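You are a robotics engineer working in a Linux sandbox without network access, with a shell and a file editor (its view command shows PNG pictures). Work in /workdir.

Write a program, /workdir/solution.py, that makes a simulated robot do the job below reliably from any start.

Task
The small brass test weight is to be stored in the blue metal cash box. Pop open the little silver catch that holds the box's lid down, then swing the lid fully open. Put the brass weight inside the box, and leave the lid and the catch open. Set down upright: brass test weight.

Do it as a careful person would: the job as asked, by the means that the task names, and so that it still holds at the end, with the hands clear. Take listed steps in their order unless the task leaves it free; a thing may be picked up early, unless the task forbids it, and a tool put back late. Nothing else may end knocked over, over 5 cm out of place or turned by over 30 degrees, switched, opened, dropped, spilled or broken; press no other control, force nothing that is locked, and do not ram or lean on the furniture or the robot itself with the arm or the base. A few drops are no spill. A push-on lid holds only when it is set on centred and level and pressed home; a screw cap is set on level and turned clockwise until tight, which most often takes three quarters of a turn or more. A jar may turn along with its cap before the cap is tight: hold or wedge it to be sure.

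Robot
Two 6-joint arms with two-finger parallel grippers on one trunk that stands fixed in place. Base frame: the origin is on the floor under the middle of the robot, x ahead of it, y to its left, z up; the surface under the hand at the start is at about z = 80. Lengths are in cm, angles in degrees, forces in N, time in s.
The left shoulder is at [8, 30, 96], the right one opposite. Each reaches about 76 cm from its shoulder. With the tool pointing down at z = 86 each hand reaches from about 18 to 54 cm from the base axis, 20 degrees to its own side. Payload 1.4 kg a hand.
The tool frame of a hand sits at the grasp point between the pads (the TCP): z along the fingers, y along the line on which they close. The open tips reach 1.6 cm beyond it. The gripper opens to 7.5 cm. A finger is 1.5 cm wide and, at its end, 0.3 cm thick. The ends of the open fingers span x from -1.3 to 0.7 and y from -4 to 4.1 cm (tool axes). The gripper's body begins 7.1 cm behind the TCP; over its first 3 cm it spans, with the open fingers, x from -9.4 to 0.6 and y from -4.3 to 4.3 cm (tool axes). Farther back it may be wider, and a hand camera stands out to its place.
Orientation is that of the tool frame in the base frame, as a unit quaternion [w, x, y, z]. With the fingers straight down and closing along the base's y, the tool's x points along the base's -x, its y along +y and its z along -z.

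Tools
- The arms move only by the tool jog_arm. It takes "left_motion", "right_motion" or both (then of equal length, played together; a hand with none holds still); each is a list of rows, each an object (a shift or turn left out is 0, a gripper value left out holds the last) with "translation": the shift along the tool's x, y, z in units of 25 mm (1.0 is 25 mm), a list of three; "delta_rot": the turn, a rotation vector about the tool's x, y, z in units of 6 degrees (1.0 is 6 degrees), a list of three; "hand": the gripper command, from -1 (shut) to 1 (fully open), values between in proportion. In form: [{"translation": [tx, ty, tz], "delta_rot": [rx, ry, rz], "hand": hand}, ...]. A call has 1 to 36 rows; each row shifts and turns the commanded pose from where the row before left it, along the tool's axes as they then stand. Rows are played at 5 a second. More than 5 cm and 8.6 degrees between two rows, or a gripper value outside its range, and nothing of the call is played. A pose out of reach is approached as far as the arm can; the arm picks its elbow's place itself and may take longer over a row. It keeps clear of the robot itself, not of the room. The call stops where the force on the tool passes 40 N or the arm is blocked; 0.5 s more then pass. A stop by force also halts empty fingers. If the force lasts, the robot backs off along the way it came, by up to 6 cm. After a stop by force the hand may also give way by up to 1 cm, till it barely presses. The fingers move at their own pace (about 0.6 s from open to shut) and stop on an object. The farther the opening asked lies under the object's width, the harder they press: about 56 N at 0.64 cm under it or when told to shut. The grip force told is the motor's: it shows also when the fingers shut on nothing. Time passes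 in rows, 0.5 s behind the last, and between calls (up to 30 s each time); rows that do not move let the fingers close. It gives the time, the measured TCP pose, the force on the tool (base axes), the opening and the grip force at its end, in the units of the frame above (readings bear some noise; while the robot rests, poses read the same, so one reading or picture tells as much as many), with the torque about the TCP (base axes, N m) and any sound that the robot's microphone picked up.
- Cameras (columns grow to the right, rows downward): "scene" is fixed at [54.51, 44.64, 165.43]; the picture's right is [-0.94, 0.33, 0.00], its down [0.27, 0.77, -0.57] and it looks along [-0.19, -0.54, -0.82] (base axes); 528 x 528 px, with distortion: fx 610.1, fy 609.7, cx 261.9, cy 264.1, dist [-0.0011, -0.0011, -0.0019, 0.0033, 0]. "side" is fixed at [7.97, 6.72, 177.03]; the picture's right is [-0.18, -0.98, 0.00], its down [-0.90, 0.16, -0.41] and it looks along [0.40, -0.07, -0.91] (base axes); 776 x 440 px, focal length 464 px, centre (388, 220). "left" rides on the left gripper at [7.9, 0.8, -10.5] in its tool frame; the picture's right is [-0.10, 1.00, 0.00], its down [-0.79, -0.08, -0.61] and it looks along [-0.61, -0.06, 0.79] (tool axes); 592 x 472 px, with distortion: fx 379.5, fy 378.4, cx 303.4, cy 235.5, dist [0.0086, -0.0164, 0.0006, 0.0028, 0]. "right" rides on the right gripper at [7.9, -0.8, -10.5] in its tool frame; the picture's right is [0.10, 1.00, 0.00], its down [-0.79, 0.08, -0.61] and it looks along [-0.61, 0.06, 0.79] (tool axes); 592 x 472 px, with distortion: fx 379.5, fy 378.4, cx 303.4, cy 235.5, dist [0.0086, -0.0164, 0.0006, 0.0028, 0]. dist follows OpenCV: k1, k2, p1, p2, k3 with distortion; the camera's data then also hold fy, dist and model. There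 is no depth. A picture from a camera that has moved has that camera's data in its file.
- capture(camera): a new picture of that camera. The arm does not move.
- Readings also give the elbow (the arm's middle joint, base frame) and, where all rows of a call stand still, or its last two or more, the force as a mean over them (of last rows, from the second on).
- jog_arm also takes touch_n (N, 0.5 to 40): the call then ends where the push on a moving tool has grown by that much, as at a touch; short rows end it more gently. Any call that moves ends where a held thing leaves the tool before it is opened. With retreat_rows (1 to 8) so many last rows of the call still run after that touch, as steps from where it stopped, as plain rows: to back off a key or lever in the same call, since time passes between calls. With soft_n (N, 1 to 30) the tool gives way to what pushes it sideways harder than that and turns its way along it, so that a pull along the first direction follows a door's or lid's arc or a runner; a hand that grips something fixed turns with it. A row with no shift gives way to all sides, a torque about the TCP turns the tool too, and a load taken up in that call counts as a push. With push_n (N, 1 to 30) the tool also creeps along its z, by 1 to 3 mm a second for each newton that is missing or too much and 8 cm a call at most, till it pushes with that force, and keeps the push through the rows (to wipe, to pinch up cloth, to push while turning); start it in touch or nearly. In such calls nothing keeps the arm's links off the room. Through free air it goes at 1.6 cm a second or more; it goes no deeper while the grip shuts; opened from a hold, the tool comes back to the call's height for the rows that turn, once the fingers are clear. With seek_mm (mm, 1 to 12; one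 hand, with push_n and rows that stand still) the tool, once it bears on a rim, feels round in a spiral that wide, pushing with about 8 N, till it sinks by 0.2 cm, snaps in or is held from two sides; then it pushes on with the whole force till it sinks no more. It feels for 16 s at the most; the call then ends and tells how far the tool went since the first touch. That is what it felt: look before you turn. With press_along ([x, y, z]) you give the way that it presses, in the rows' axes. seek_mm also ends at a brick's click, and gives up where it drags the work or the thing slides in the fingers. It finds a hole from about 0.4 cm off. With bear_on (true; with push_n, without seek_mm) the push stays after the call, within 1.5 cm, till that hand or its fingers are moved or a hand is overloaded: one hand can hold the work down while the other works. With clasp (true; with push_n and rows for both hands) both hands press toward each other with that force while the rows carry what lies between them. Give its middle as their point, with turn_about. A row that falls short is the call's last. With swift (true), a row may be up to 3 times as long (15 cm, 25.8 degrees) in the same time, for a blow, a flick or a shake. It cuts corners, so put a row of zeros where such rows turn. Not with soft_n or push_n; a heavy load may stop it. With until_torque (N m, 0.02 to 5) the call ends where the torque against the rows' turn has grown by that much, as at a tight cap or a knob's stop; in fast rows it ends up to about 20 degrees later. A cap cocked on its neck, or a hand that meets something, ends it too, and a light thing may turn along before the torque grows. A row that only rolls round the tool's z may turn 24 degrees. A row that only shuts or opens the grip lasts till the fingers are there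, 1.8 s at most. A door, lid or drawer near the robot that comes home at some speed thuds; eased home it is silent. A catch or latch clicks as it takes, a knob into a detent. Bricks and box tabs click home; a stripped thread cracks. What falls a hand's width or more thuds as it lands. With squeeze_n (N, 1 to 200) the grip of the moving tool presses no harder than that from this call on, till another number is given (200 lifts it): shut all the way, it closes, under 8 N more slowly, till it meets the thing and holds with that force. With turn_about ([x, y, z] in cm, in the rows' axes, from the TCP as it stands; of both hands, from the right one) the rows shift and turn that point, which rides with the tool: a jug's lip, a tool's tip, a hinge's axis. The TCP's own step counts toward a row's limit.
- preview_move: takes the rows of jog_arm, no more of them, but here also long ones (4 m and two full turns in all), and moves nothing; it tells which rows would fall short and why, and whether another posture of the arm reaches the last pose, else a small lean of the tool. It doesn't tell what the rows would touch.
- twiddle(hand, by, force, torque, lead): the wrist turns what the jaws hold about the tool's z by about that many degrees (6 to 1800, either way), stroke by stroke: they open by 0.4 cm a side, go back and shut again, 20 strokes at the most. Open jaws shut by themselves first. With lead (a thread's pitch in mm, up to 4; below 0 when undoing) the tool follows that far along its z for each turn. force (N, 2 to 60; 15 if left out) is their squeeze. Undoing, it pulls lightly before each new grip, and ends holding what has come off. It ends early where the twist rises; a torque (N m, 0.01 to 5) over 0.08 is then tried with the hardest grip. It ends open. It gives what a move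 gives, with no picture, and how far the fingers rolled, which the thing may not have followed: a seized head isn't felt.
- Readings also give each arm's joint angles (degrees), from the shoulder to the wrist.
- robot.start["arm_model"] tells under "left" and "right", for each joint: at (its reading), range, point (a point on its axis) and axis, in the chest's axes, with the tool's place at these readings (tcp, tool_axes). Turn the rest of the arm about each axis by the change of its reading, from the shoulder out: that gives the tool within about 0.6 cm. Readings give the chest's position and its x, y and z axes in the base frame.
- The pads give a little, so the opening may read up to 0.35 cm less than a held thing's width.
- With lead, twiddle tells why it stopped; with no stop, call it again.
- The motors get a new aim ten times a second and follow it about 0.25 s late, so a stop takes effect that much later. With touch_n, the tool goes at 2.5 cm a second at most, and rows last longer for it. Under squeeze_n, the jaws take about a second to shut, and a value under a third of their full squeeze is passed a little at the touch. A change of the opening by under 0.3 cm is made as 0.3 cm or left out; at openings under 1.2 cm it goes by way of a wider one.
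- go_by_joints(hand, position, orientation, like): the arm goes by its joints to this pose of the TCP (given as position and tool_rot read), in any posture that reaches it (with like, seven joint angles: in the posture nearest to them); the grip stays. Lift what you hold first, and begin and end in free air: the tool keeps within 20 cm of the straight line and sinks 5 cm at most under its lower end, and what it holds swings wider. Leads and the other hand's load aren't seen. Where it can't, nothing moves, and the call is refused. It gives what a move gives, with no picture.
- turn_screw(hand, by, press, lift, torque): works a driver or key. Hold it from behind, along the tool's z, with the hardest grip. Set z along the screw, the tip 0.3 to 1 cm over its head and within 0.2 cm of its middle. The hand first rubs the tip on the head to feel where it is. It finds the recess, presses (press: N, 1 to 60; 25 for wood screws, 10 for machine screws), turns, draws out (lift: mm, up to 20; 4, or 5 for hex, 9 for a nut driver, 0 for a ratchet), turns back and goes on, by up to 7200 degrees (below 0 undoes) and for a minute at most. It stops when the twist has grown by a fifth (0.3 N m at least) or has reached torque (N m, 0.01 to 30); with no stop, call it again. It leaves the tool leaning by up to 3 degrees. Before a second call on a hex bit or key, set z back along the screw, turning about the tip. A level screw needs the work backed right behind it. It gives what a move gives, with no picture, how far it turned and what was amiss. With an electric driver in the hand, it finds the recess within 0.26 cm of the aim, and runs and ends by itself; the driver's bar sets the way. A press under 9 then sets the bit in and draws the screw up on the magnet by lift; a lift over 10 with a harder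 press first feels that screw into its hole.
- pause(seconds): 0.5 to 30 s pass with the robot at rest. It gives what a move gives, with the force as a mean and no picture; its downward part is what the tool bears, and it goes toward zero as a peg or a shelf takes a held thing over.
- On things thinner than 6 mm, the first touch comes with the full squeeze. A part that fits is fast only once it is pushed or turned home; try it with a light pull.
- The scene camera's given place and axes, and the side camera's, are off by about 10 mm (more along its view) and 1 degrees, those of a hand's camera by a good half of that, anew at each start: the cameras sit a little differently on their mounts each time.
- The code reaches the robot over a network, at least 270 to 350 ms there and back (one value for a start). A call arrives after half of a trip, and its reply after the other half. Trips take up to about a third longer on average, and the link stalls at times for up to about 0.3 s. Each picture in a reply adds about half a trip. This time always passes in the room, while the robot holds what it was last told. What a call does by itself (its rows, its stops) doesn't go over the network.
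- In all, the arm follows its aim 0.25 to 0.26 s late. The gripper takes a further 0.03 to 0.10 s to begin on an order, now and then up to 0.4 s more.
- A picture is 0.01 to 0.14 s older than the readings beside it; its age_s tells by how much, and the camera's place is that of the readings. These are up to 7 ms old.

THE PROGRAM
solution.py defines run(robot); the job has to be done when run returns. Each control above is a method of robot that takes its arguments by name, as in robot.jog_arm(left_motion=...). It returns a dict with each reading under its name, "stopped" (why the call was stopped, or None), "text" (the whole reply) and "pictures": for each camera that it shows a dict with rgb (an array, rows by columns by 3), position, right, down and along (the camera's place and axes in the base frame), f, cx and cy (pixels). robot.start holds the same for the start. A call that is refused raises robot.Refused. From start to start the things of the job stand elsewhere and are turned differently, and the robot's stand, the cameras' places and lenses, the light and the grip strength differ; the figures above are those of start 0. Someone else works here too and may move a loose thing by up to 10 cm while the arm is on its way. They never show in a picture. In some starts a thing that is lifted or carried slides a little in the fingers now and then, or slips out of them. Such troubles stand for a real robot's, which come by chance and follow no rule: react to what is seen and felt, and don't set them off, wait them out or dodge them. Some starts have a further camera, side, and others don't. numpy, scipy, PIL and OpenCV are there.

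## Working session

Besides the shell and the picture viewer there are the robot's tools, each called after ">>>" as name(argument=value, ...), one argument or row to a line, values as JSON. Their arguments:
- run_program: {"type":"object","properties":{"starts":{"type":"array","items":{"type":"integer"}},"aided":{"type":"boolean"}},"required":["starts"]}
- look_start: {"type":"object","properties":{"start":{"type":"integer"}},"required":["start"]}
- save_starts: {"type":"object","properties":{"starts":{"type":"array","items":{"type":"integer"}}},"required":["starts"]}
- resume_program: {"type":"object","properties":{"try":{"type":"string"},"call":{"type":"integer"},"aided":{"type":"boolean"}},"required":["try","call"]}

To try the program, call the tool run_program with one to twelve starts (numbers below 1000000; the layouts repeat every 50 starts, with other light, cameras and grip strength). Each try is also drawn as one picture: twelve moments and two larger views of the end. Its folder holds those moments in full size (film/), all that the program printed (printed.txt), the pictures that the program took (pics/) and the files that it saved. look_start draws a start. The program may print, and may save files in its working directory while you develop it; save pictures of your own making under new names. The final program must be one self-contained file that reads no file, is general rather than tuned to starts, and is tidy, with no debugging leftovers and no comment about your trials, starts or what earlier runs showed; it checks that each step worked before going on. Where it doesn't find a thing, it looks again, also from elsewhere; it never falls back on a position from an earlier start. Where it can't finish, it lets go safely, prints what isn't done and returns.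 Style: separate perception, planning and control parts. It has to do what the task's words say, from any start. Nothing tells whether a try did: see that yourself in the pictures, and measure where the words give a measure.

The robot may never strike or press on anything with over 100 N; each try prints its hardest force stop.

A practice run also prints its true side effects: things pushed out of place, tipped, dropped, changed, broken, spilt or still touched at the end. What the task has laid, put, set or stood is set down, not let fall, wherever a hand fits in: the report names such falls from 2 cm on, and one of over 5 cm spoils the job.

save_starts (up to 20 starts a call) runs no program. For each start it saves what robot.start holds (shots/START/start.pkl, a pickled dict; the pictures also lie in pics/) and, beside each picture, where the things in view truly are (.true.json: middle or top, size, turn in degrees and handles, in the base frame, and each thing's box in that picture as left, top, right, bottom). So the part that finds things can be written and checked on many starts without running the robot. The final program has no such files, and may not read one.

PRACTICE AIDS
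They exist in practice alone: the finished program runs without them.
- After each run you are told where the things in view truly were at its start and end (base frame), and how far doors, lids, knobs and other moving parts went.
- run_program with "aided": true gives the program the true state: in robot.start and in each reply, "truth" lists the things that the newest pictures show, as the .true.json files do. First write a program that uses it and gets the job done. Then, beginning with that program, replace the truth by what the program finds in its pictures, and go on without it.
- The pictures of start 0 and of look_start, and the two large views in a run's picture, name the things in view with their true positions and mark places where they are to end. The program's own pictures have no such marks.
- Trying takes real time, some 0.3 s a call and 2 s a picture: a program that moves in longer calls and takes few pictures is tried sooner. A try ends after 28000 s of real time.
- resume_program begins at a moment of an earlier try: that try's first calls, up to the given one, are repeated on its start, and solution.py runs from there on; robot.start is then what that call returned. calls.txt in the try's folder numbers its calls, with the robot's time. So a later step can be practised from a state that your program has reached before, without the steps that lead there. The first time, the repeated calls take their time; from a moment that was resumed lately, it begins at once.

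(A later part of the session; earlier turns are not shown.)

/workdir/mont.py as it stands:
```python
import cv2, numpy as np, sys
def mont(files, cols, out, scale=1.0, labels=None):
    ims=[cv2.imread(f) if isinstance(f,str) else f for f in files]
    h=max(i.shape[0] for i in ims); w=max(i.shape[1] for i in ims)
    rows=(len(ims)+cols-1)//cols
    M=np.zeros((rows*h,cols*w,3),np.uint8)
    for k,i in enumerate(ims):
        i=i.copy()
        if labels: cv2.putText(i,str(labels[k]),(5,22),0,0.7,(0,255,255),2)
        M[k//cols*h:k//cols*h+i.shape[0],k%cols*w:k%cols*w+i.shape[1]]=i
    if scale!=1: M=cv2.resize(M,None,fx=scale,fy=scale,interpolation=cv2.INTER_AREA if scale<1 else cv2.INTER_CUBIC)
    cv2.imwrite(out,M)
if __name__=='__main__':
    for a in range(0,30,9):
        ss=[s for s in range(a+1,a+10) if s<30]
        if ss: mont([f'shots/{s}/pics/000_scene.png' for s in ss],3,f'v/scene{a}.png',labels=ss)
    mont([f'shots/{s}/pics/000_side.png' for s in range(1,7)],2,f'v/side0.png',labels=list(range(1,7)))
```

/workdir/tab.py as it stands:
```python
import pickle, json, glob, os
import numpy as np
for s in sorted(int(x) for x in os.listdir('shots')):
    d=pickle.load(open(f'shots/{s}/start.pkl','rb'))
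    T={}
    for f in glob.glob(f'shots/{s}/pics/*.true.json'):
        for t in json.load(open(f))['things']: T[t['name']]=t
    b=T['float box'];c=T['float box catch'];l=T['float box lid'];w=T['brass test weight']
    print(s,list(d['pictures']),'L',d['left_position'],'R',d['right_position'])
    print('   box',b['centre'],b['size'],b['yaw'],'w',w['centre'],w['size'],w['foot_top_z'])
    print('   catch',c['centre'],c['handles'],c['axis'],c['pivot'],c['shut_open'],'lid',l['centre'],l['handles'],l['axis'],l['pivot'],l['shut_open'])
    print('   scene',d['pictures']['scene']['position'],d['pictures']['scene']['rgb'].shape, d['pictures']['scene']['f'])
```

View /workdir/v/scene0.png

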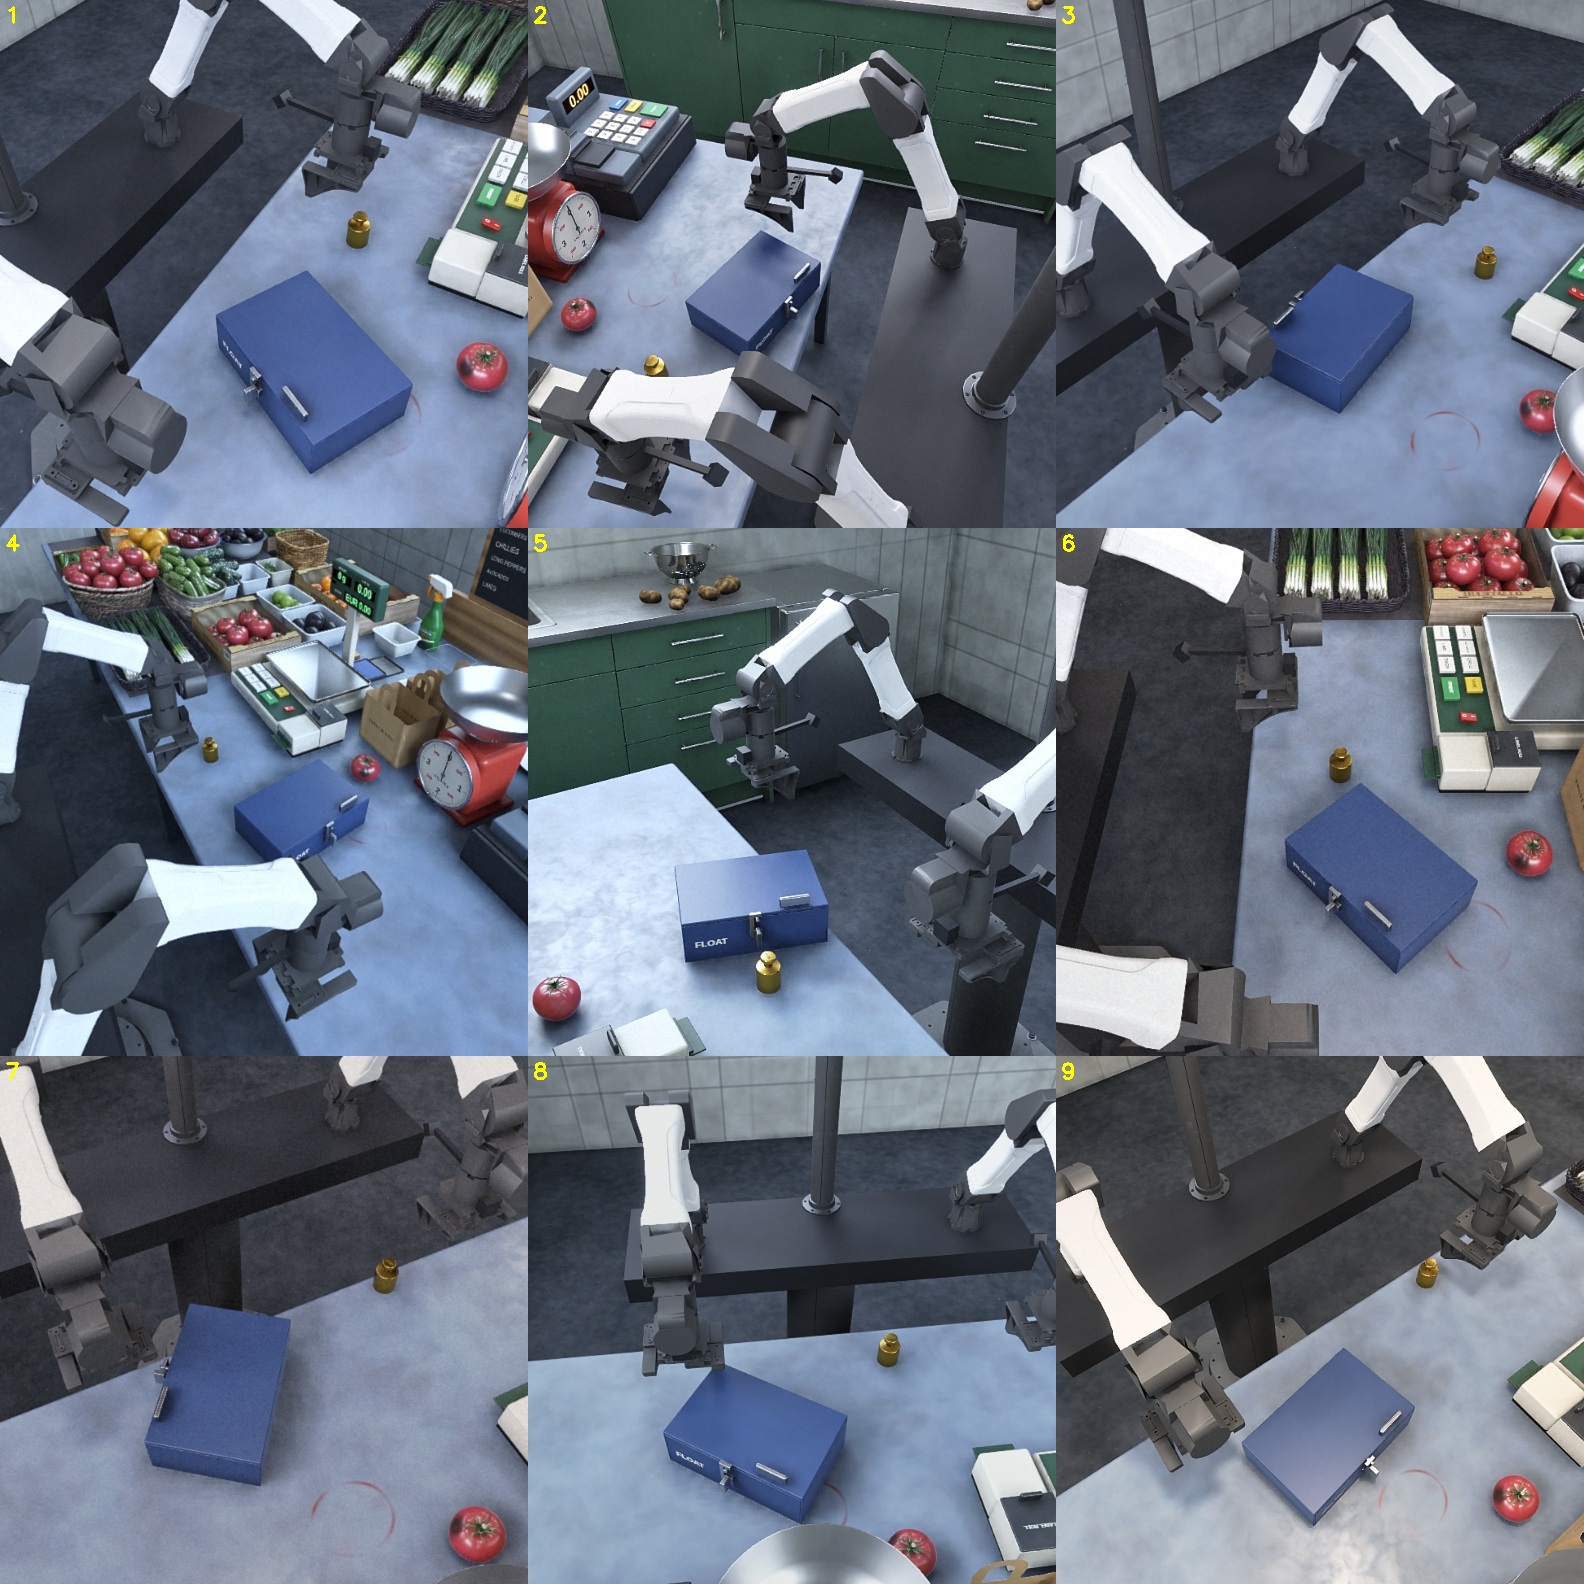

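View /workdir/v/side0.png

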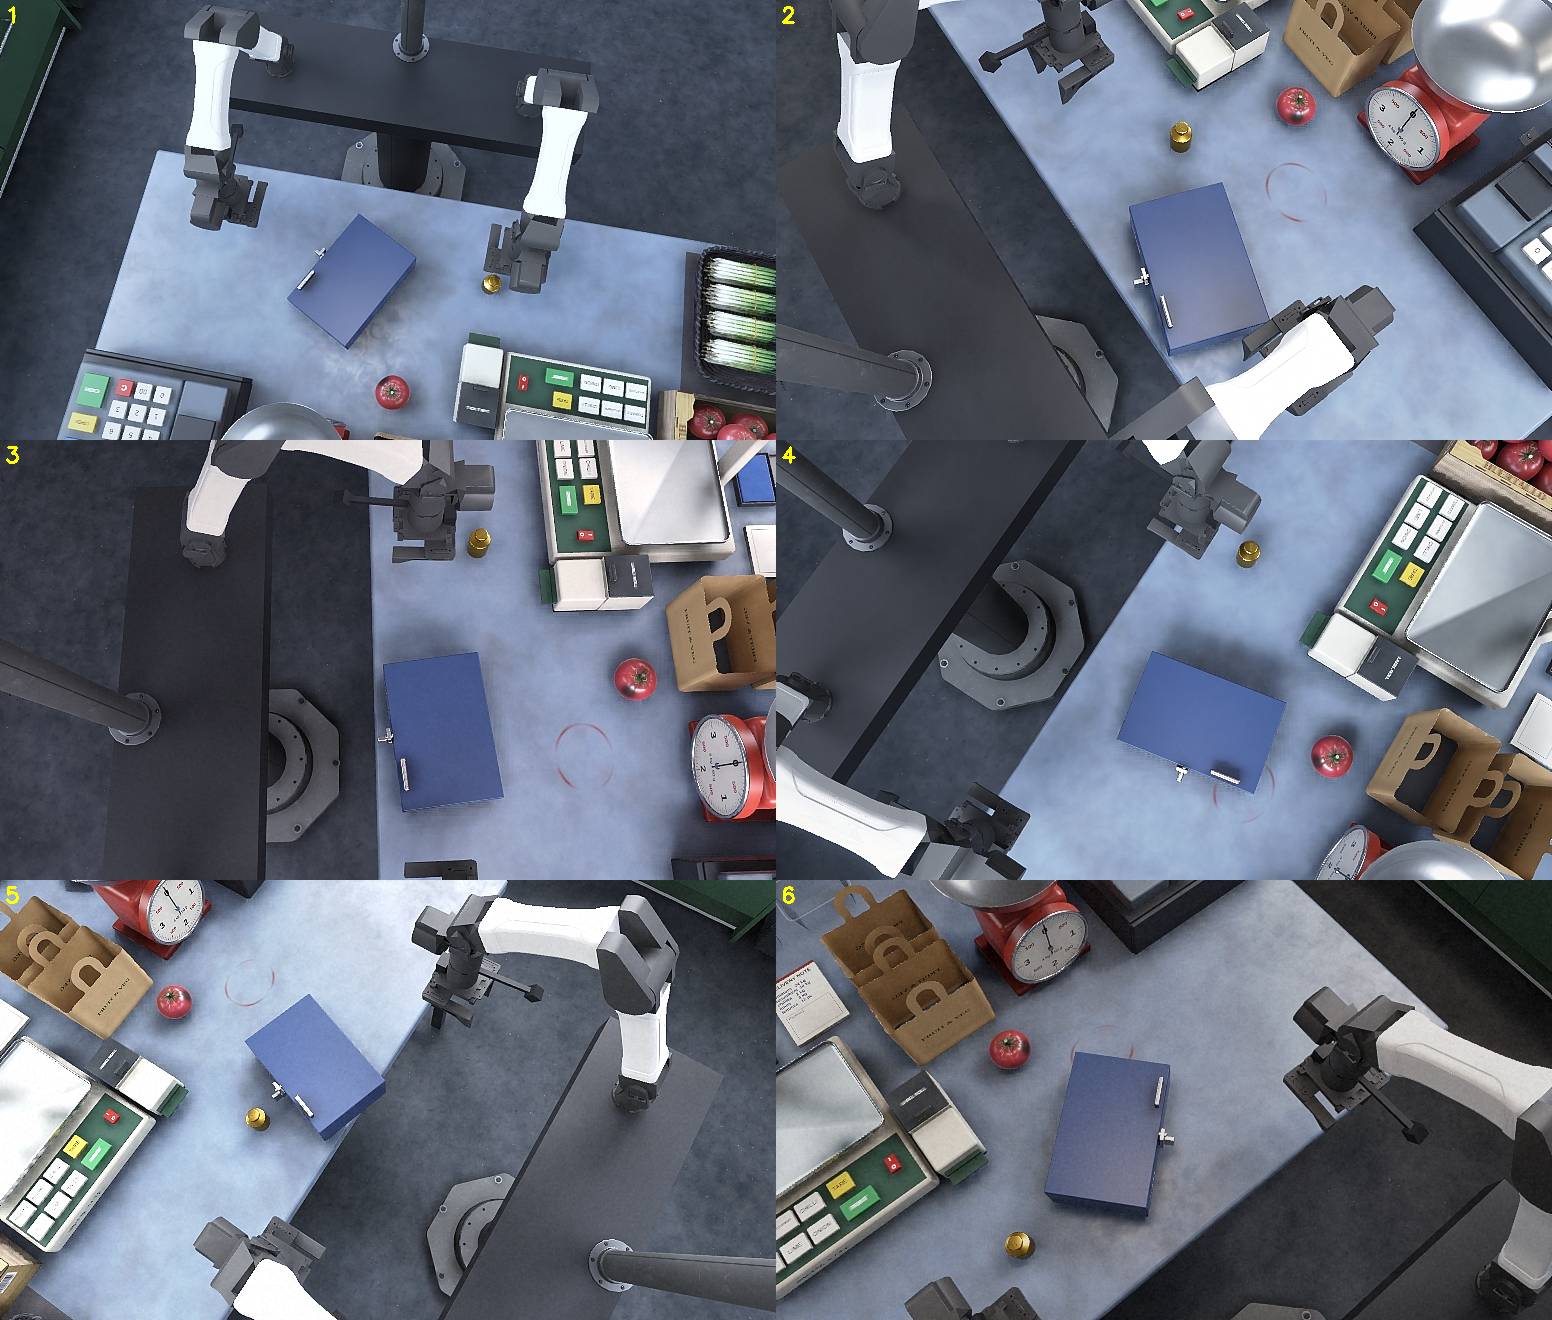

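```bash
cd /workdir; cat > zoom.py <<'E'
import cv2, json, numpy as np
from mont import mont
ims=[];lab=[]
for s in range(38):
    for c in ['scene']:
        T={t['name']:t for t in json.load(open(f'shots/{s}/pics/000_{c}.true.json'))['things']}
        t=T.get('float box catch')
        if not t or 'box' not in t: continue
        l,tp,r,b=t['box']; cx=(l+r)//2; cy=(tp+b)//2
        im=cv2.imread(f'shots/{s}/pics/000_{c}.png')
        im=cv2.copyMakeBorder(im,60,60,60,60,0)
        ims.append(cv2.resize(im[cy+30:cy+90,cx+30:cx+90],None,fx=4,fy=4,interpolation=cv2.INTER_CUBIC)); lab.append(s)
mont(ims,6,'v/z.png',labels=lab)
E
python3 zoom.py; python3 tab.py | tail -32 | grep -v scene | cut -c1-130
```

```text
   box [49.5, -22.8, 83.7] [24.0, 16.0, 7.5] 133.0 w [54.0, 12.1, 83.0] [3.9, 3.9, 6.1] [80.0, 86.1]
   catch [56.3, -16.9, 85.5] [[56.7, -16.2, 84.8]] [0.73, 0.68, 0.0] [55.7, -17.0, 84.8] [0.0, 80.0] lid [49.5, -22.5, 87.9] [[50.
   box [53.4, -11.4, 83.7] [24.0, 16.0, 7.5] 71.0 w [49.0, 27.1, 83.0] [3.9, 3.9, 6.1] [80.0, 86.1]
   catch [61.8, -14.6, 85.5] [[62.6, -14.6, 84.8]] [0.94, -0.33, 0.0] [61.4, -14.2, 84.8] [0.0, 80.0] lid [53.7, -11.3, 87.9] [[62
   box [54.9, -5.4, 83.7] [24.0, 16.0, 7.5] 7.0 w [57.6, 23.3, 83.0] [3.9, 3.9, 6.1] [80.0, 86.1]
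   catch [55.7, -14.4, 85.5] [[56.0, -15.1, 84.8]] [0.12, -0.99, 0.0] [55.9, -13.8, 84.8] [0.0, 80.0] lid [55.1, -5.6, 87.9] [[62.
   box [56.8, -7.1, 83.7] [24.0, 16.0, 7.5] 94.0 w [63.6, 26.2, 83.0] [3.9, 3.9, 6.1] [80.0, 86.1]
   catch [65.8, -6.7, 85.5] [[66.6, -6.4, 84.8]] [1.0, 0.07, 0.0] [65.3, -6.5, 84.8] [0.0, 80.0] lid [57.0, -6.9, 87.9] [[63.3, -0
   box [48.6, -7.3, 83.7] [24.0, 16.0, 7.5] 27.0 w [48.8, 15.0, 83.0] [3.9, 3.9, 6.1] [80.0, 86.1]
   catch [52.5, -15.4, 85.5] [[53.1, -16.0, 84.8]] [0.46, -0.89, 0.0] [52.5, -14.9, 84.8] [0.0, 80.0] lid [48.9, -7.4, 87.9] [[57.
   box [53.4, -12.4, 83.7] [24.0, 16.0, 7.5] -132.0 w [50.8, 13.8, 83.0] [3.9, 3.9, 6.1] [80.0, 86.1]
   catch [46.9, -6.2, 85.5] [[46.1, -5.9, 84.8]] [-0.75, 0.67, 0.0] [47.1, -6.7, 84.8] [0.0, 80.0] lid [53.1, -12.4, 87.9] [[43.8,
   box [62.4, -0.8, 83.7] [24.0, 16.0, 7.5] 52.0 w [53.8, 34.0, 83.0] [3.9, 3.9, 6.1] [80.0, 86.1]
   catch [69.3, -6.6, 85.5] [[70.1, -6.8, 84.8]] [0.79, -0.62, 0.0] [69.1, -6.0, 84.8] [0.0, 80.0] lid [62.7, -0.8, 87.9] [[71.9, 
   box [49.4, 5.4, 83.7] [24.0, 16.0, 7.5] -62.0 w [55.5, 23.5, 83.0] [3.9, 3.9, 6.1] [80.0, 86.1]
   catch [41.4, 1.4, 85.5] [[40.8, 0.8, 84.8]] [-0.88, -0.47, 0.0] [41.9, 1.4, 84.8] [0.0, 80.0] lid [49.3, 5.1, 87.9] [[46.3, -3.
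```

View /workdir/v/z.png

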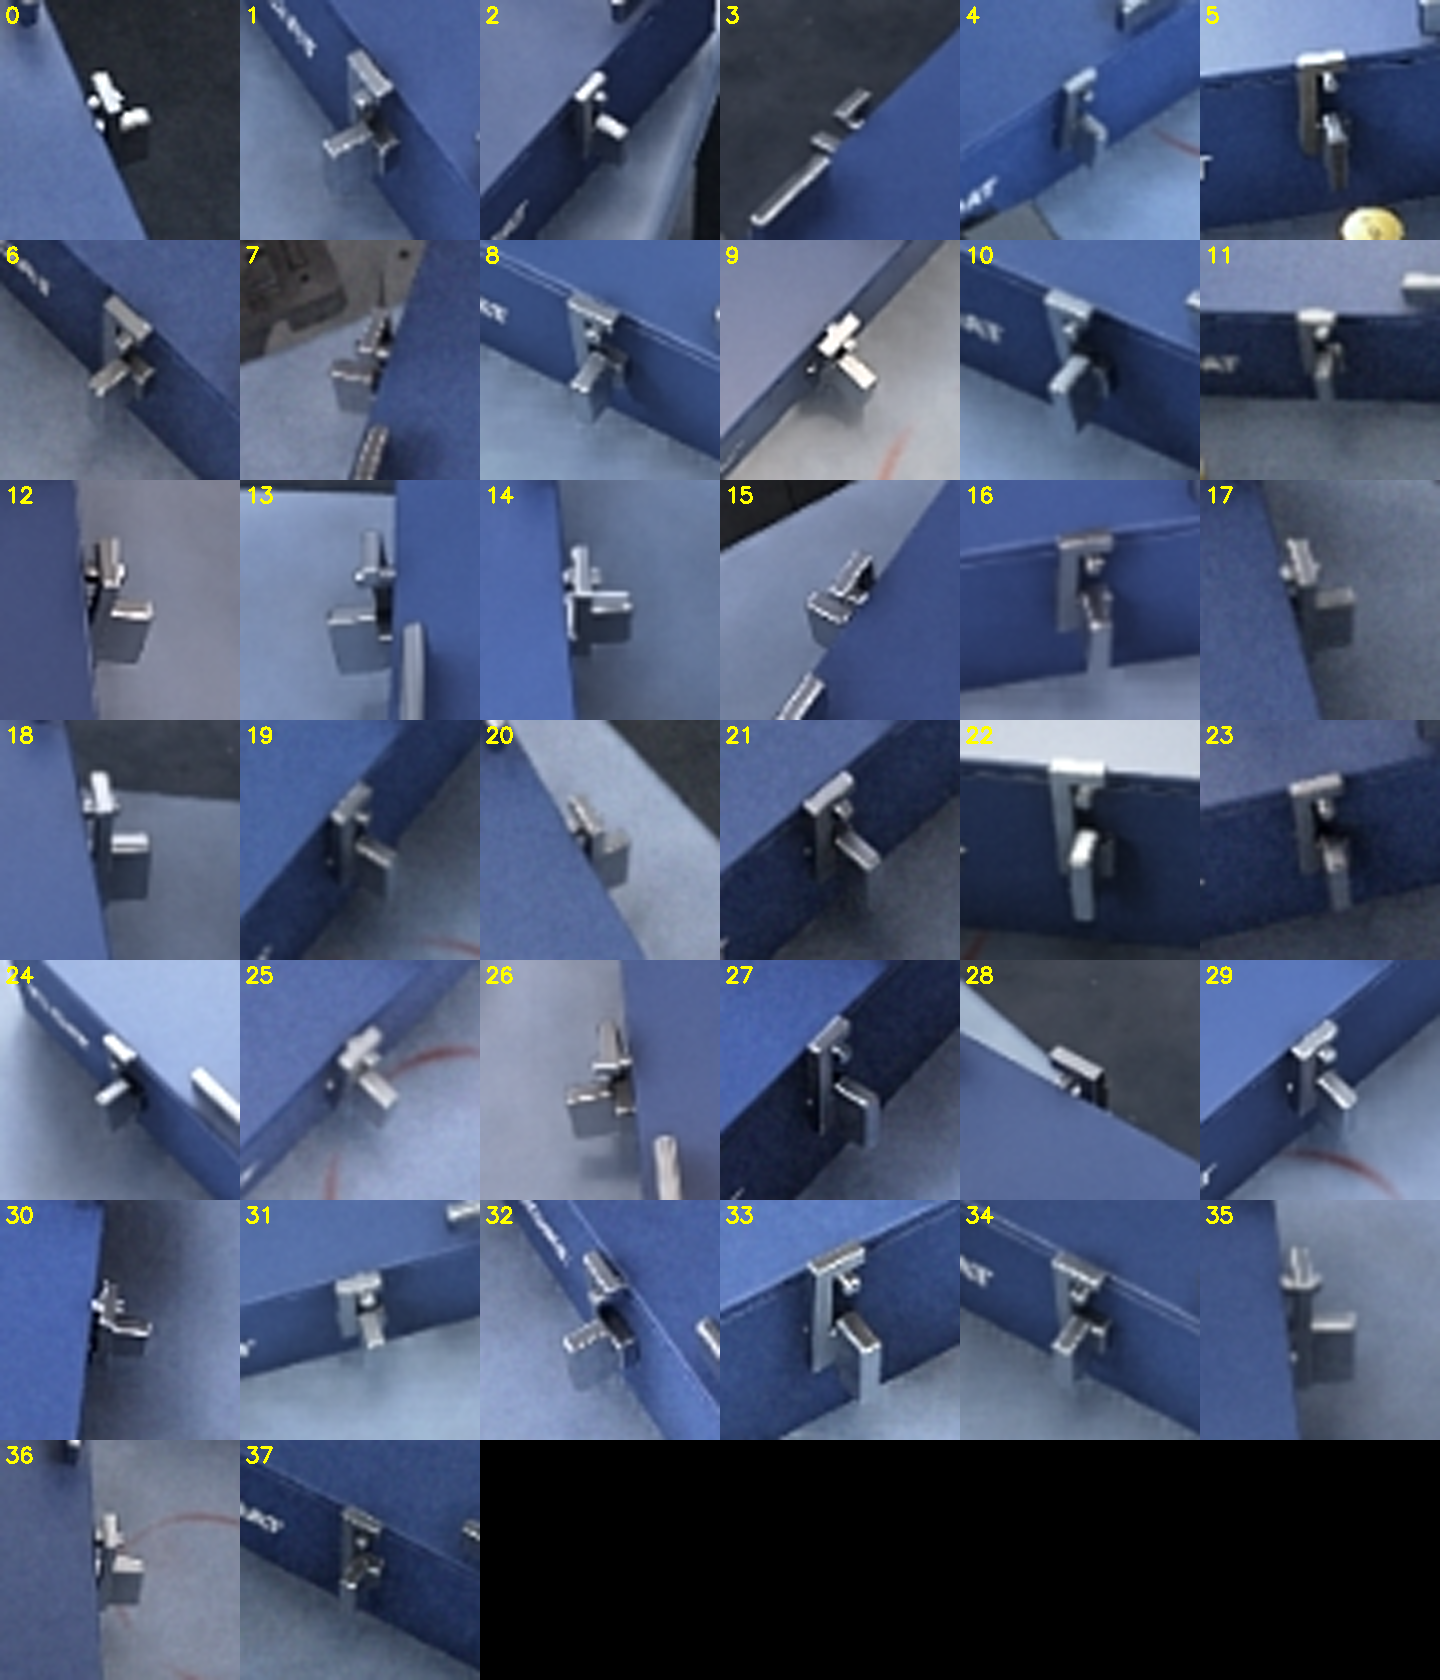

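```bash
cd /workdir; mkdir -p dev; cat > dev/base0.py <<'E'
import math, time, pickle
import numpy as np
import cv2
from scipy.spatial.transform import Rotation

def unit(v):
    v=np.asarray(v,float); return v/np.linalg.norm(v)
def rot(axis,deg):
    return Rotation.from_rotvec(unit(axis)*math.radians(deg)).as_matrix()
def pose(R=None,p=None):
    T=np.eye(4)
    if R is not None: T[:3,:3]=R
    if p is not None: T[:3,3]=p
    return T
def quat_to_R(q): return Rotation.from_quat([q[1],q[2],q[3],q[0]]).as_matrix()
def R_to_quat(R):
    x,y,z,w=Rotation.from_matrix(R).as_quat(); return [float(w),float(x),float(y),float(z)]
def rotvec(R): return np.degrees(Rotation.from_matrix(R).as_rotvec())
def tool_pose(r,h): return pose(quat_to_R(r[h+'_tool_rot']),r[h+'_position'])
def tool_R(z,x):
    z=unit(z); x=np.asarray(x,float); x=unit(x-z*(x@z)); return np.stack([x,np.cross(z,x),z],1)
def interp(A,B,step=3.0,turn=7.0):
    d=B[:3,3]-A[:3,3]; w=rotvec(A[:3,:3].T@B[:3,:3])
    n=max(1,int(math.ceil(max(np.linalg.norm(d)/step,np.linalg.norm(w)/turn))))
    return [pose(A[:3,:3]@Rotation.from_rotvec(np.radians(w)*k/n).as_matrix(),A[:3,3]+d*k/n) for k in range(1,n+1)]
def rows_of(A,path,hand=None):
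    rows=[]
    for B in path:
        row={'translation':(A[:3,:3].T@(B[:3,3]-A[:3,3])/2.5).tolist(),'delta_rot':(rotvec(A[:3,:3].T@B[:3,:3])/6).tolist()}
        if hand is not None: row['hand']=hand
        rows.append(row); A=B
    return rows
def truth(r): return {t['name']:t for t in (r['truth']['things'] if isinstance(r['truth'],dict) else r['truth'])}
E
cat > dev/e1.py <<'E'
def run(robot):
    r=robot.start
    print(r.keys()); print(type(r['truth']))
    log=[]
    def show(r,h,cmd=None):
        T=tool_pose(r,h)
        s=''
        if cmd is not None: s='err %s rot %s'%(np.round(T[:3,3]-cmd[:3,3],2),np.round(cmd[:3,:3]@rotvec(cmd[:3,:3].T@T[:3,:3]),1))
        print('t',r['time'],h,r[h+'_position'],r[h+'_joint angles'],r[h+'_wrist_force'],r['stopped'],list(r.get('pictures',{})),s)
    cmd={h:tool_pose(r,h) for h in ('left','right')}
    def go(h,B,hand=None):
        path=interp(cmd[h],B); rows=rows_of(cmd[h],path,hand)
        for k in range(0,len(rows),36):
            r=robot.jog_arm(**{h+'_motion':rows[k:k+36]})
        cmd[h]=B; show(r,h,B); return r
    r=go('right',pose(cmd['right'][:3,:3],[35,-25,100]))
    print(r['text'])
    for k in range(2):
        r=robot.jog_arm(right_motion=[{}]); show(r,'right',cmd['right'])
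    for z,x,p,hand in [([0,0,-1],[-1,0,0],[33,-5,95],1),([0.3,0,-1],[-1,0,0],[31,-4,88],1),([0,0,-1],[-1,0,0],[32.5,-3.4,85],1),([0,0,-1],[-1,0,0],[32.5,-3.4,93],-1),([0,0,-1],[0,-1,0],[33,-10,94],1),([0,0,-1],[0,-1,0],[35,-17,92],1),([0,0,-1],[0,-1,0],[35,-17,100],1)]:
        r=go('right',pose(tool_R(z,x),p),hand)
        r=robot.capture(camera='right'); log.append(r)
    print(r['text'])
    r=go('left',pose(tool_R([0,0,-1],[-1,0,0]),[38,28,110]))
    for z,x,p,hand in [([1,-0.3,0],[0.3,1,0],[52,24,125],1),([1,-0.3,0],[0.3,1,0],[52,24,125],-1),([1,-0.3,0],[0,0,-1],[52,24,125],-1),([1,-0.3,0],[0,0,-1],[52,24,125],1)]:
        r=go('left',pose(tool_R(z,x),p),hand)
        r=robot.capture(camera='scene'); log.append(r)
    pickle.dump(log,open('log.pkl','wb'))
E
cat dev/base0.py dev/e1.py > solution.py
```

```text
(no output)
```

>>> run_program(
  starts=[0],
  aided=true,
)

```text
start 0: the program ran to its end; ended at 36 s after 26 calls; force stops 0; side effects: none; picture: runs/004_start0/film.png
truly, at the start (base frame, cm): float box catch middle [35.6, -3.1, 85.5], turned to 0.0 degrees (shut 0.0, open 80.0); float box lid middle [44.4, -3.4, 87.9], turned to -0.0 degrees (shut 0.0, open 105.0); brass test weight middle [58.6, 17.6, 83.0], turned -93.0 degrees; float box middle [44.6, -3.2, 83.7], turned -89.0 degrees; print key middle [71.5, 33.0, 85.8], slid to -0.0 (shut 0.0, open 0.4); onion key middle [71.5, 39.4, 85.8], slid to -0.0 (shut 0.0, open 0.4); scale power switch middle [73.8, 25.8, 85.8], turned to -9.0 degrees (shut 9.0, open -9.0); lime key middle [71.5, 44.0, 85.8], slid to -0.0 (shut 0.0, open 0.4); tare key middle [75.9, 34.0, 85.8], slid to -0.0 (shut 0.0, open 0.4); avocado key middle [71.5, 48.6, 85.8], slid to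 -0.0 (shut 0.0, open 0.4); label printer middle [74.6, 17.1, 83.6], turned -90.0 degrees; chilli key middle [75.9, 39.4, 85.8], slid to -0.0 (shut 0.0, open 0.4); cucumber key middle [75.9, 44.0, 85.8], slid to -0.0 (shut 0.0, open 0.4); tomato key middle [75.9, 48.6, 85.8], slid to -0.0 (shut 0.0, open 0.4); label roll lid middle [79.5, 17.1, 87.6], turned to -0.0 degrees (shut 0.0, open 105.0)
truly, at the end (base frame, cm): float box catch middle [35.6, -3.1, 85.5], turned to 0.0 degrees (shut 0.0, open 80.0); float box lid middle [44.4, -3.4, 87.9], turned to -0.0 degrees (shut 0.0, open 105.0); brass test weight middle [58.6, 17.6, 83.0], turned -93.0 degrees; float box middle [44.6, -3.2, 83.7], turned -89.0 degrees; print key middle [71.5, 33.0, 85.8], slid to -0.0 (shut 0.0, open 0.4); scale power switch middle [73.8, 25.8, 85.8], turned to -9.0 degrees (shut 9.0, open -9.0); onion key middle [71.5, 39.4, 85.8], slid to -0.0 (shut 0.0, open 0.4); tare key middle [75.9, 34.0, 85.8], slid to -0.0 (shut 0.0, open 0.4); label roll lid middle [79.5, 17.1, 87.6], turned to -0.0 degrees (shut 0.0, open 105.0); label printer middle [74.6, 17.1, 83.6], turned -90.0 degrees; lime key middle [71.5, 44.0, 85.8], slid to -0.0 (shut 0.0, open 0.4); chilli key middle [75.9, 39.4, 85.8], slid to -0.0 (shut 0.0, open 0.4); cucumber key middle [75.9, 44.0, 85.8], slid to -0.0 (shut 0.0, open 0.4); avocado key middle [71.5, 48.6, 85.8], slid to -0.0 (shut 0.0, open 0.4); tomato key middle [75.9, 48.6, 85.8], slid to -0.0 (shut 0.0, open 0.4)
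truly, parts that move: float box catch turns from 0 (shut) to 80 (open) degrees: 0 at the start, 0 to 0 on the way, 0 at the end; float box lid turns from 0 (shut) to 105 (open) degrees: -0 at the start, -0 to -0 on the way, -0 at the end; print key slides from 0 (shut) to 4 (open) mm: -0 at the start, -0 to -0 on the way, -0 at the end; onion key slides from 0 (shut) to 4 (open) mm: -0 at the start, -0 to -0 on the way, -0 at the end; scale power switch turns from 9 (shut) to -9 (open) degrees: -9 at the start, -9 to -9 on the way, -9 at the end; lime key slides from 0 (shut) to 4 (open) mm: -0 at the start, -0 to -0 on the way, -0 at the end; tare key slides from 0 (shut) to 4 (open) mm: -0 at the start, -0 to -0 on the way, -0 at the end; avocado key slides from 0 (shut) to 4 (open) mm: -0 at the start, -0 to -0 on the way, -0 at the end

right_tool_rot: [-0.008, -0.005, 1.0, 0.003]
right_wrist_force: [-0.4, -0.2, -2.2]
right_wrist_torque: [0.03, -0.04, 0.04]
right_width: 7.49
right_grip_force: 0.0
right_joint angles: [8.3, 15.2, 0.0, 83.9, 81.6, 89.5, 7.6]
right_elbow: [14.8, -28.71, 121.49]
right joints allow a turn about the tool's z of: [110.0, -130.0]
chest position: [-0.0, -0.02, 96.01]
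chest axes: [[1.0, 0.0, 0.0], [0.0, 1.0, 0.0], [0.0, 0.0, 1.0]]
t 2.8 right [34.98, -25.07, 99.52] [8.3, 15.2, 0.0, 83.9, 81.6, 89.5, 7.6] [0.8, -1.2, -2.5] None [] err [-0.02 -0.07 -0.48] rot [-0.1  0.8  0. ]
t 3.9 right [34.98, -25.07, 99.52] [8.3, 15.2, 0.0, 83.9, 81.6, 89.5, 7.6] [-0.5, 0.1, -1.7] None [] err [-0.02 -0.07 -0.48] rot [-0.1  0.8  0. ]
t 6.1 right [32.7, -5.14, 95.16] [38.6, 28.5, 0.0, 75.3, 76.1, 89.8, 38.2] [-5.9, -4.1, -2.5] None [] err [-0.3  -0.14  0.16] rot [0.2 0.1 0.3]
t 8.1 right [31.1, -3.97, 87.68] [46.6, 19.5, 0.0, 104.5, 44.8, 102.0, 45.3] [5.7, 5.9, 0.1] None [] err [ 0.1   0.03 -0.32] rot [-0.2  0.4  0.1]
t 10.1 right [31.9, -3.56, 86.06] [41.4, 33.0, 0.0, 89.4, 57.8, 90.6, 41.4] [-8.4, -4.0, 4.1] None [] err [-0.6  -0.16  1.06] rot [-0.6 -0.3 -0.1]
t 12.1 right [32.32, -3.42, 92.29] [40.9, 31.7, 0.0, 77.0, 72.2, 90.2, 40.9] [0.3, 0.8, -1.3] None [] err [-0.18 -0.02 -0.71] rot [-0.7  0.6  0. ]
t 16.1 right [33.09, -10.15, 93.78] [41.9, 21.2, 0.0, 89.0, 70.4, 90.1, -47.7] [5.1, 4.2, 1.7] None [] err [ 0.09 -0.15 -0.22] rot [-0.5  0.3 -0.4]
t 18.1 right [35.13, -17.02, 91.76] [30.9, 16.6, 0.0, 99.8, 64.1, 90.2, -58.9] [5.1, 3.0, 2.1] None [] err [ 0.13 -0.02 -0.24] rot [-0.5  0.3 -0.2]
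t 20.1 right [34.94, -17.05, 99.74] [31.1, 15.2, 0.0, 83.5, 82.1, 90.3, -58.9] [-1.8, -1.2, -4.7] None [] err [-0.06 -0.05 -0.26] rot [-0.6  0.5  0. ]
taken
t 22.5 left [38.59, 28.84, 101.02] [1.7, 23.2, 0.0, 69.7, 87.4, 89.8, 1.3] [-1.1, 0.3, -2.8] None [] err [ 0.59  0.84 -8.98] rot [-0.2  0.3 -0.5]
t 27.2 left [52.48, 24.75, 116.87] [9.2, -9.5, 0.0, 125.8, -27.0, 82.8, -89.5] [-0.1, -0.3, 2.7] None [] err [ 0.48  0.75 -8.13] rot [-0.6 -0.5  0.3]
t 29.2 left [52.49, 24.7, 116.88] [9.2, -9.5, 0.0, 125.7, -26.9, 82.5, -89.9] [-0.6, -0.8, 0.7] None [] err [ 0.49  0.7  -8.12] rot [-0.2 -0.7 -0. ]
t 33.2 left [52.51, 24.75, 116.33] [1.1, -8.8, 0.0, 116.1, -17.6, 74.8, -0.4] [-0.8, -0.9, -1.1] None [] err [ 0.51  0.75 -8.67] rot [ 0.3 -0.5  0.3]
t 35.2 left [52.49, 24.72, 116.33] [1.0, -8.8, 0.0, 116.1, -17.6, 74.4, -0.2] [-2.1, -0.1, -1.5] None [] err [ 0.49  0.72 -8.67] rot [ 0.1 -0.3  0.1]
```

```bash
cd /workdir; ls runs/004_start0 runs/004_start0/pics; head -30 runs/004_start0/printed.txt | cut -c1-250; cat runs/004_start0/calls.txt | head -5; python3 -c "
from mont import mont; import glob
f=sorted(glob.glob('runs/004_start0/pics/*right.png'))
print(f)
mont(f[-7:-1],3,'v/a.png')
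f=sorted(glob.glob('runs/004_start0/pics/*scene.png'))
mont(f[-4:],2,'v/b.png')
"
```

```text
runs/004_start0:
calls.txt
film
film.png
log.pkl
pics
printed.txt
solution.py

runs/004_start0/pics:
000_left.json
000_left.png
000_right.json
000_right.png
000_scene.json
000_scene.png
000_side.json
000_side.png
006_right.json
006_right.png
008_right.json
008_right.png
010_right.json
010_right.png
013_right.json
013_right.png
015_right.json
015_right.png
018_right.json
018_right.png
020_right.json
020_right.png
024_scene.json
024_scene.png
026_scene.json
026_scene.png
028_scene.json
028_scene.png
030_scene.json
030_scene.png
dict_keys(['stopped', 'text', 'time', 'left_position', 'left_tool_rot', 'left_wrist_force', 'left_wrist_torque', 'left_width', 'left_grip_force', 'left_joint angles', 'left_elbow', 'right_position', 'right_tool_rot', 'right_wrist_force', 'right_wrist
<class 'list'>
t 1.8 right [34.98, -25.07, 99.53] [8.3, 15.2, 0.0, 83.9, 81.6, 89.5, 7.6] [-0.4, -0.2, -2.2] None [] err [-0.02 -0.07 -0.47] rot [-0.1  0.8  0. ]
time: 1.8
left_position: [39.74, 29.99, 88.46]
left_tool_rot: [0.002, 0.003, 1.0, -0.002]
left_wrist_force: [0.2, -0.3, 0.1]
left_wrist_torque: [0.01, -0.01, -0.01]
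left_width: 7.49
left_grip_force: 0.0
left_joint angles: [0.0, 26.7, 0.0, 93.4, 59.7, 89.8, -0.3]
left_elbow: [19.9, 30.01, 119.59]
right_position: [34.98, -25.07, 99.53]
right_tool_rot: [-0.008, -0.005, 1.0, 0.003]
right_wrist_force: [-0.4, -0.2, -2.2]
right_wrist_torque: [0.03, -0.04, 0.04]
right_width: 7.49
right_grip_force: 0.0
right_joint angles: [8.3, 15.2, 0.0, 83.9, 81.6, 89.5, 7.6]
right_elbow: [14.8, -28.71, 121.49]
right joints allow a turn about the tool's z of: [110.0, -130.0]
chest position: [-0.0, -0.02, 96.01]
chest axes: [[1.0, 0.0, 0.0], [0.0, 1.0, 0.0], [0.0, 0.0, 1.0]]
t 2.8 right [34.98, -25.07, 99.52] [8.3, 15.2, 0.0, 83.9, 81.6, 89.5, 7.6] [0.8, -1.2, -2.5] None [] err [-0.02 -0.07 -0.48] rot [-0.1  0.8  0. ]
t 3.9 right [34.98, -25.07, 99.52] [8.3, 15.2, 0.0, 83.9, 81.6, 89.5, 7.6] [-0.5, 0.1, -1.7] None [] err [-0.02 -0.07 -0.48] rot [-0.1  0.8  0. ]
t 6.1 right [32.7, -5.14, 95.16] [38.6, 28.5, 0.0, 75.3, 76.1, 89.8, 38.2] [-5.9, -4.1, -2.5] None [] err [-0.3  -0.14  0.16] rot [0.2 0.1 0.3]
t 8.1 right [31.1, -3.97, 87.68] [46.6, 19.5, 0.0, 104.5, 44.8, 102.0, 45.3] [5.7, 5.9, 0.1] None [] err [ 0.1   0.03 -0.32] rot [-0.2  0.4  0.1]
t 10.1 right [31.9, -3.56, 86.06] [41.4, 33.0, 0.0, 89.4, 57.8, 90.6, 41.4] [-8.4, -4.0, 4.1] None [] err [-0.6  -0.16  1.06] rot [-0.6 -0.3 -0.1]
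t 12.1 right [32.32, -3.42, 92.29] [40.9, 31.7, 0.0, 77.0, 72.2, 90.2, 40.9] [0.3, 0.8, -1.3] None [] err [-0.18 -0.02 -0.71] rot [-0.7  0.6  0. ]
t 16.1 right [33.09, -10.15, 93.78] [41.9, 21.2, 0.0, 89.0, 70.4, 90.1, -47.7] [5.1, 4.2, 1.7] None [] err [ 0.09 -0.15 -0.22] rot [-0.5  0.3 -0.4]
1 1.8 s jog_arm
2 2.8 s jog_arm
3 3.9 s jog_arm
4 6.1 s jog_arm
5 6.5 s capture
['runs/004_start0/pics/000_right.png', 'runs/004_start0/pics/006_right.png', 'runs/004_start0/pics/008_right.png', 'runs/004_start0/pics/010_right.png', 'runs/004_start0/pics/013_right.png', 'runs/004_start0/pics/015_right.png', 'runs/004_start0/pics/018_right.png', 'runs/004_start0/pics/020_right.png']
```

View /workdir/v/a.png

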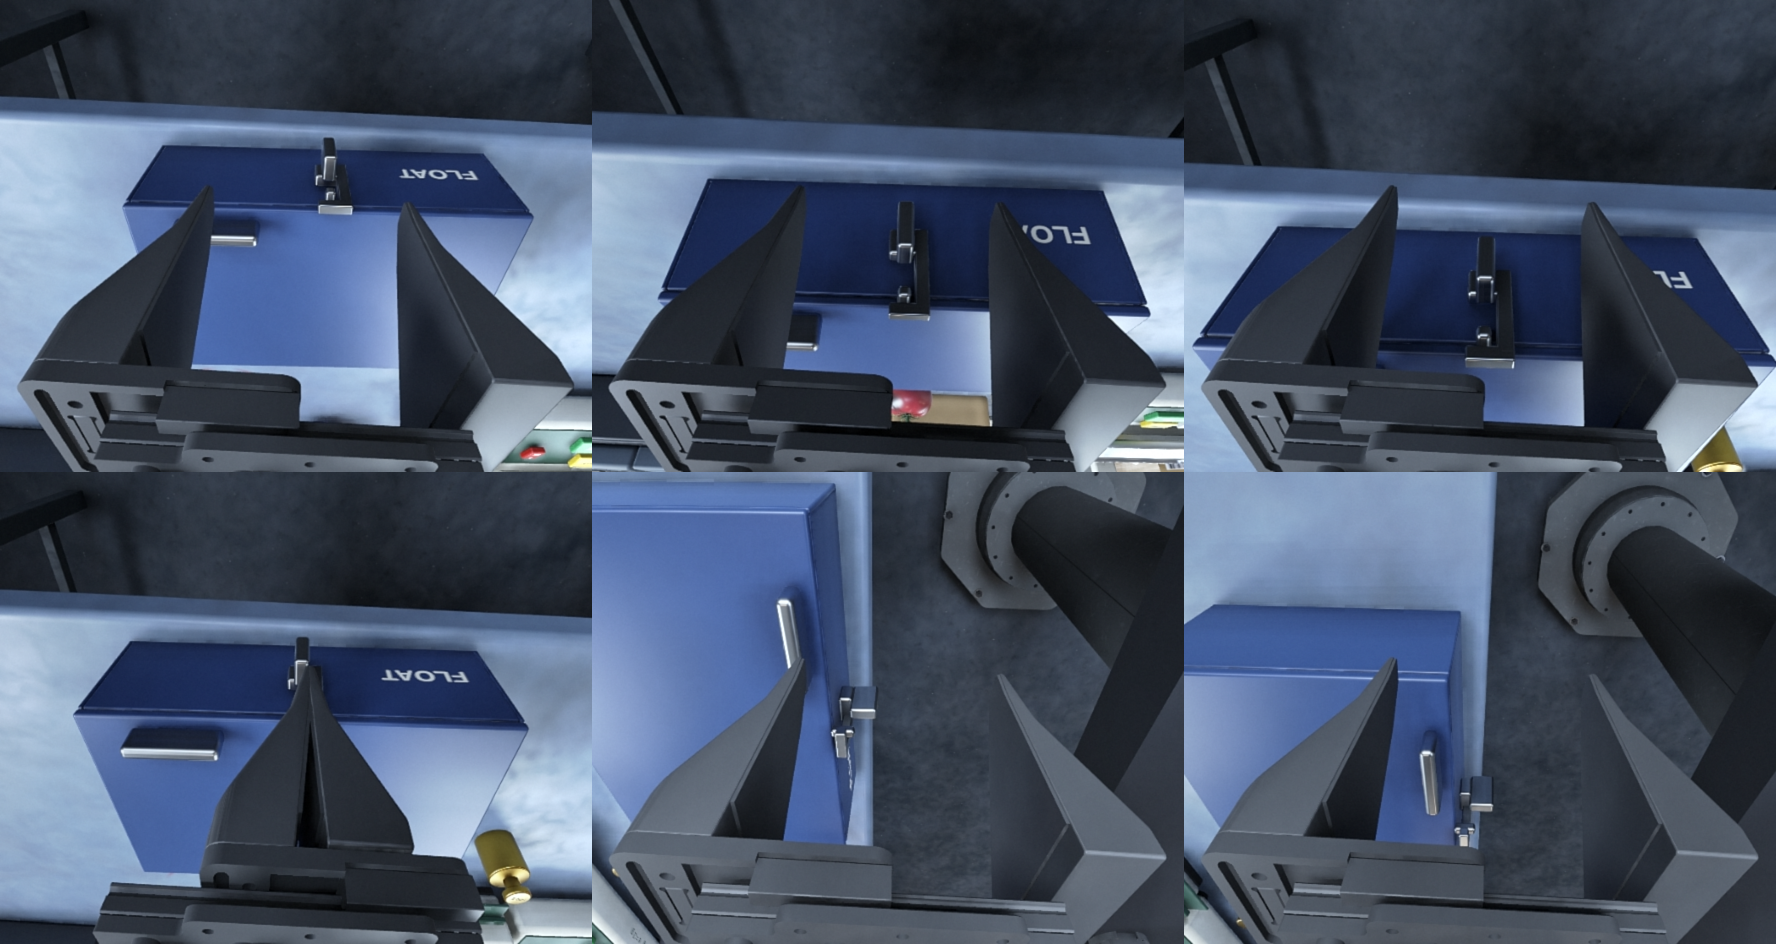

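View /workdir/v/b.png

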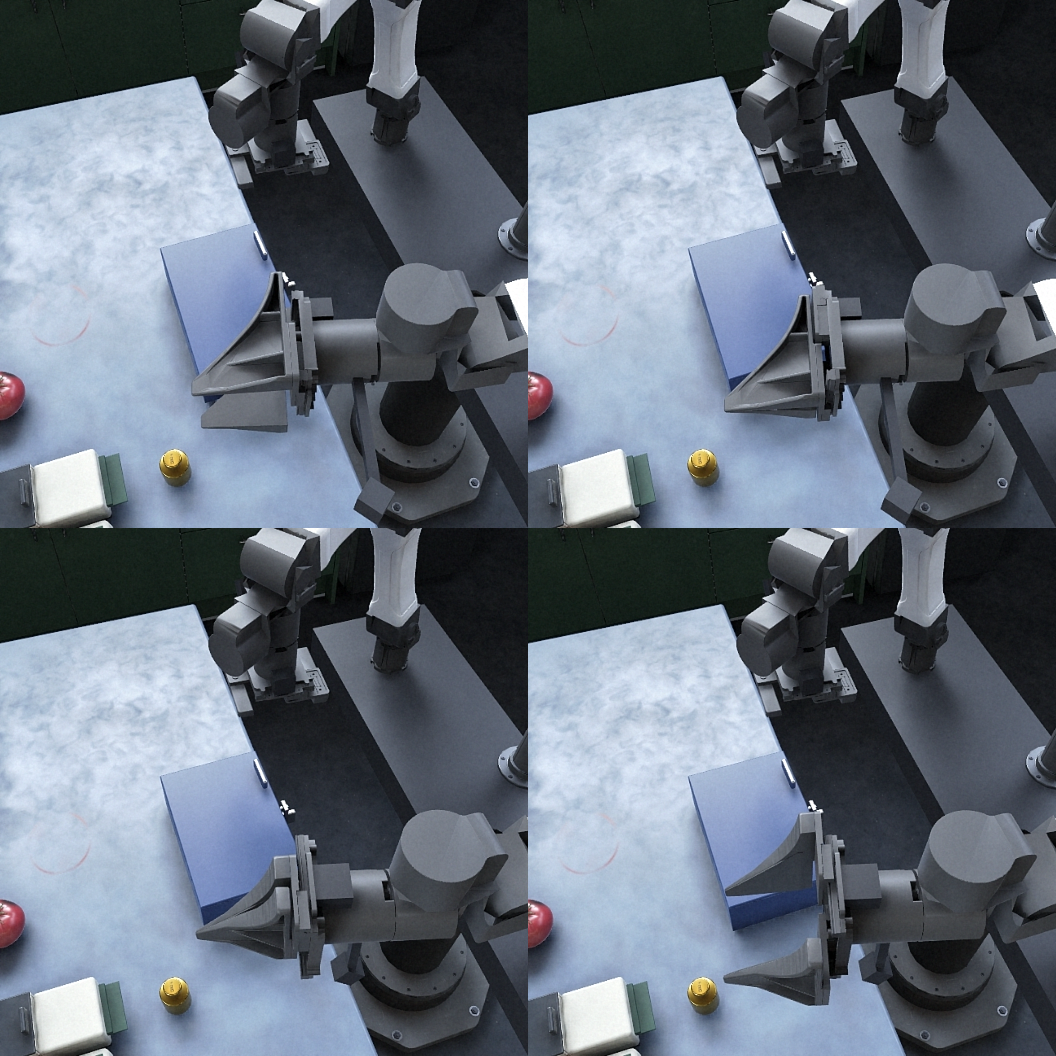

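```bash
cd /workdir; cat > dev/viz.py <<'E'
import cv2, numpy as np
def crop(img,x0,y0,x1,y1,k,grid=20,gamma=0.7):
    c=cv2.resize(img[y0:y1,x0:x1],None,fx=k,fy=k,interpolation=cv2.INTER_CUBIC)
    c=(255*(c/255.)**gamma).astype(np.uint8)
    if grid:
        for x in range((x0//grid+1)*grid,x1,grid):
            X=int((x-x0+0.5)*k); cv2.line(c,(X,0),(X,6),(0,255,255),1); cv2.putText(c,str(x),(X-12,18),0,0.35,(0,255,255),1)
        for y in range((y0//grid+1)*grid,y1,grid):
            Y=int((y-y0+0.5)*k); cv2.line(c,(0,Y),(6,Y),(0,255,255),1); cv2.putText(c,str(y),(8,Y+4),0,0.35,(0,255,255),1)
    return c
E
python3 - <<'E'
import sys; sys.path.insert(0,'dev')
from viz import *; from mont import mont
P='runs/004_start0/pics/'
a=crop(cv2.imread(P+'010_right.png'),240,220,360,380,5,gamma=0.55)
b=crop(cv2.imread(P+'018_right.png'),200,170,320,330,5,gamma=0.6)
c=crop(cv2.imread(P+'008_right.png'),470,190,590,350,5,gamma=0.6)
mont([a,b,c],3,'v/a.png')
E
```

```text
(no output)
```

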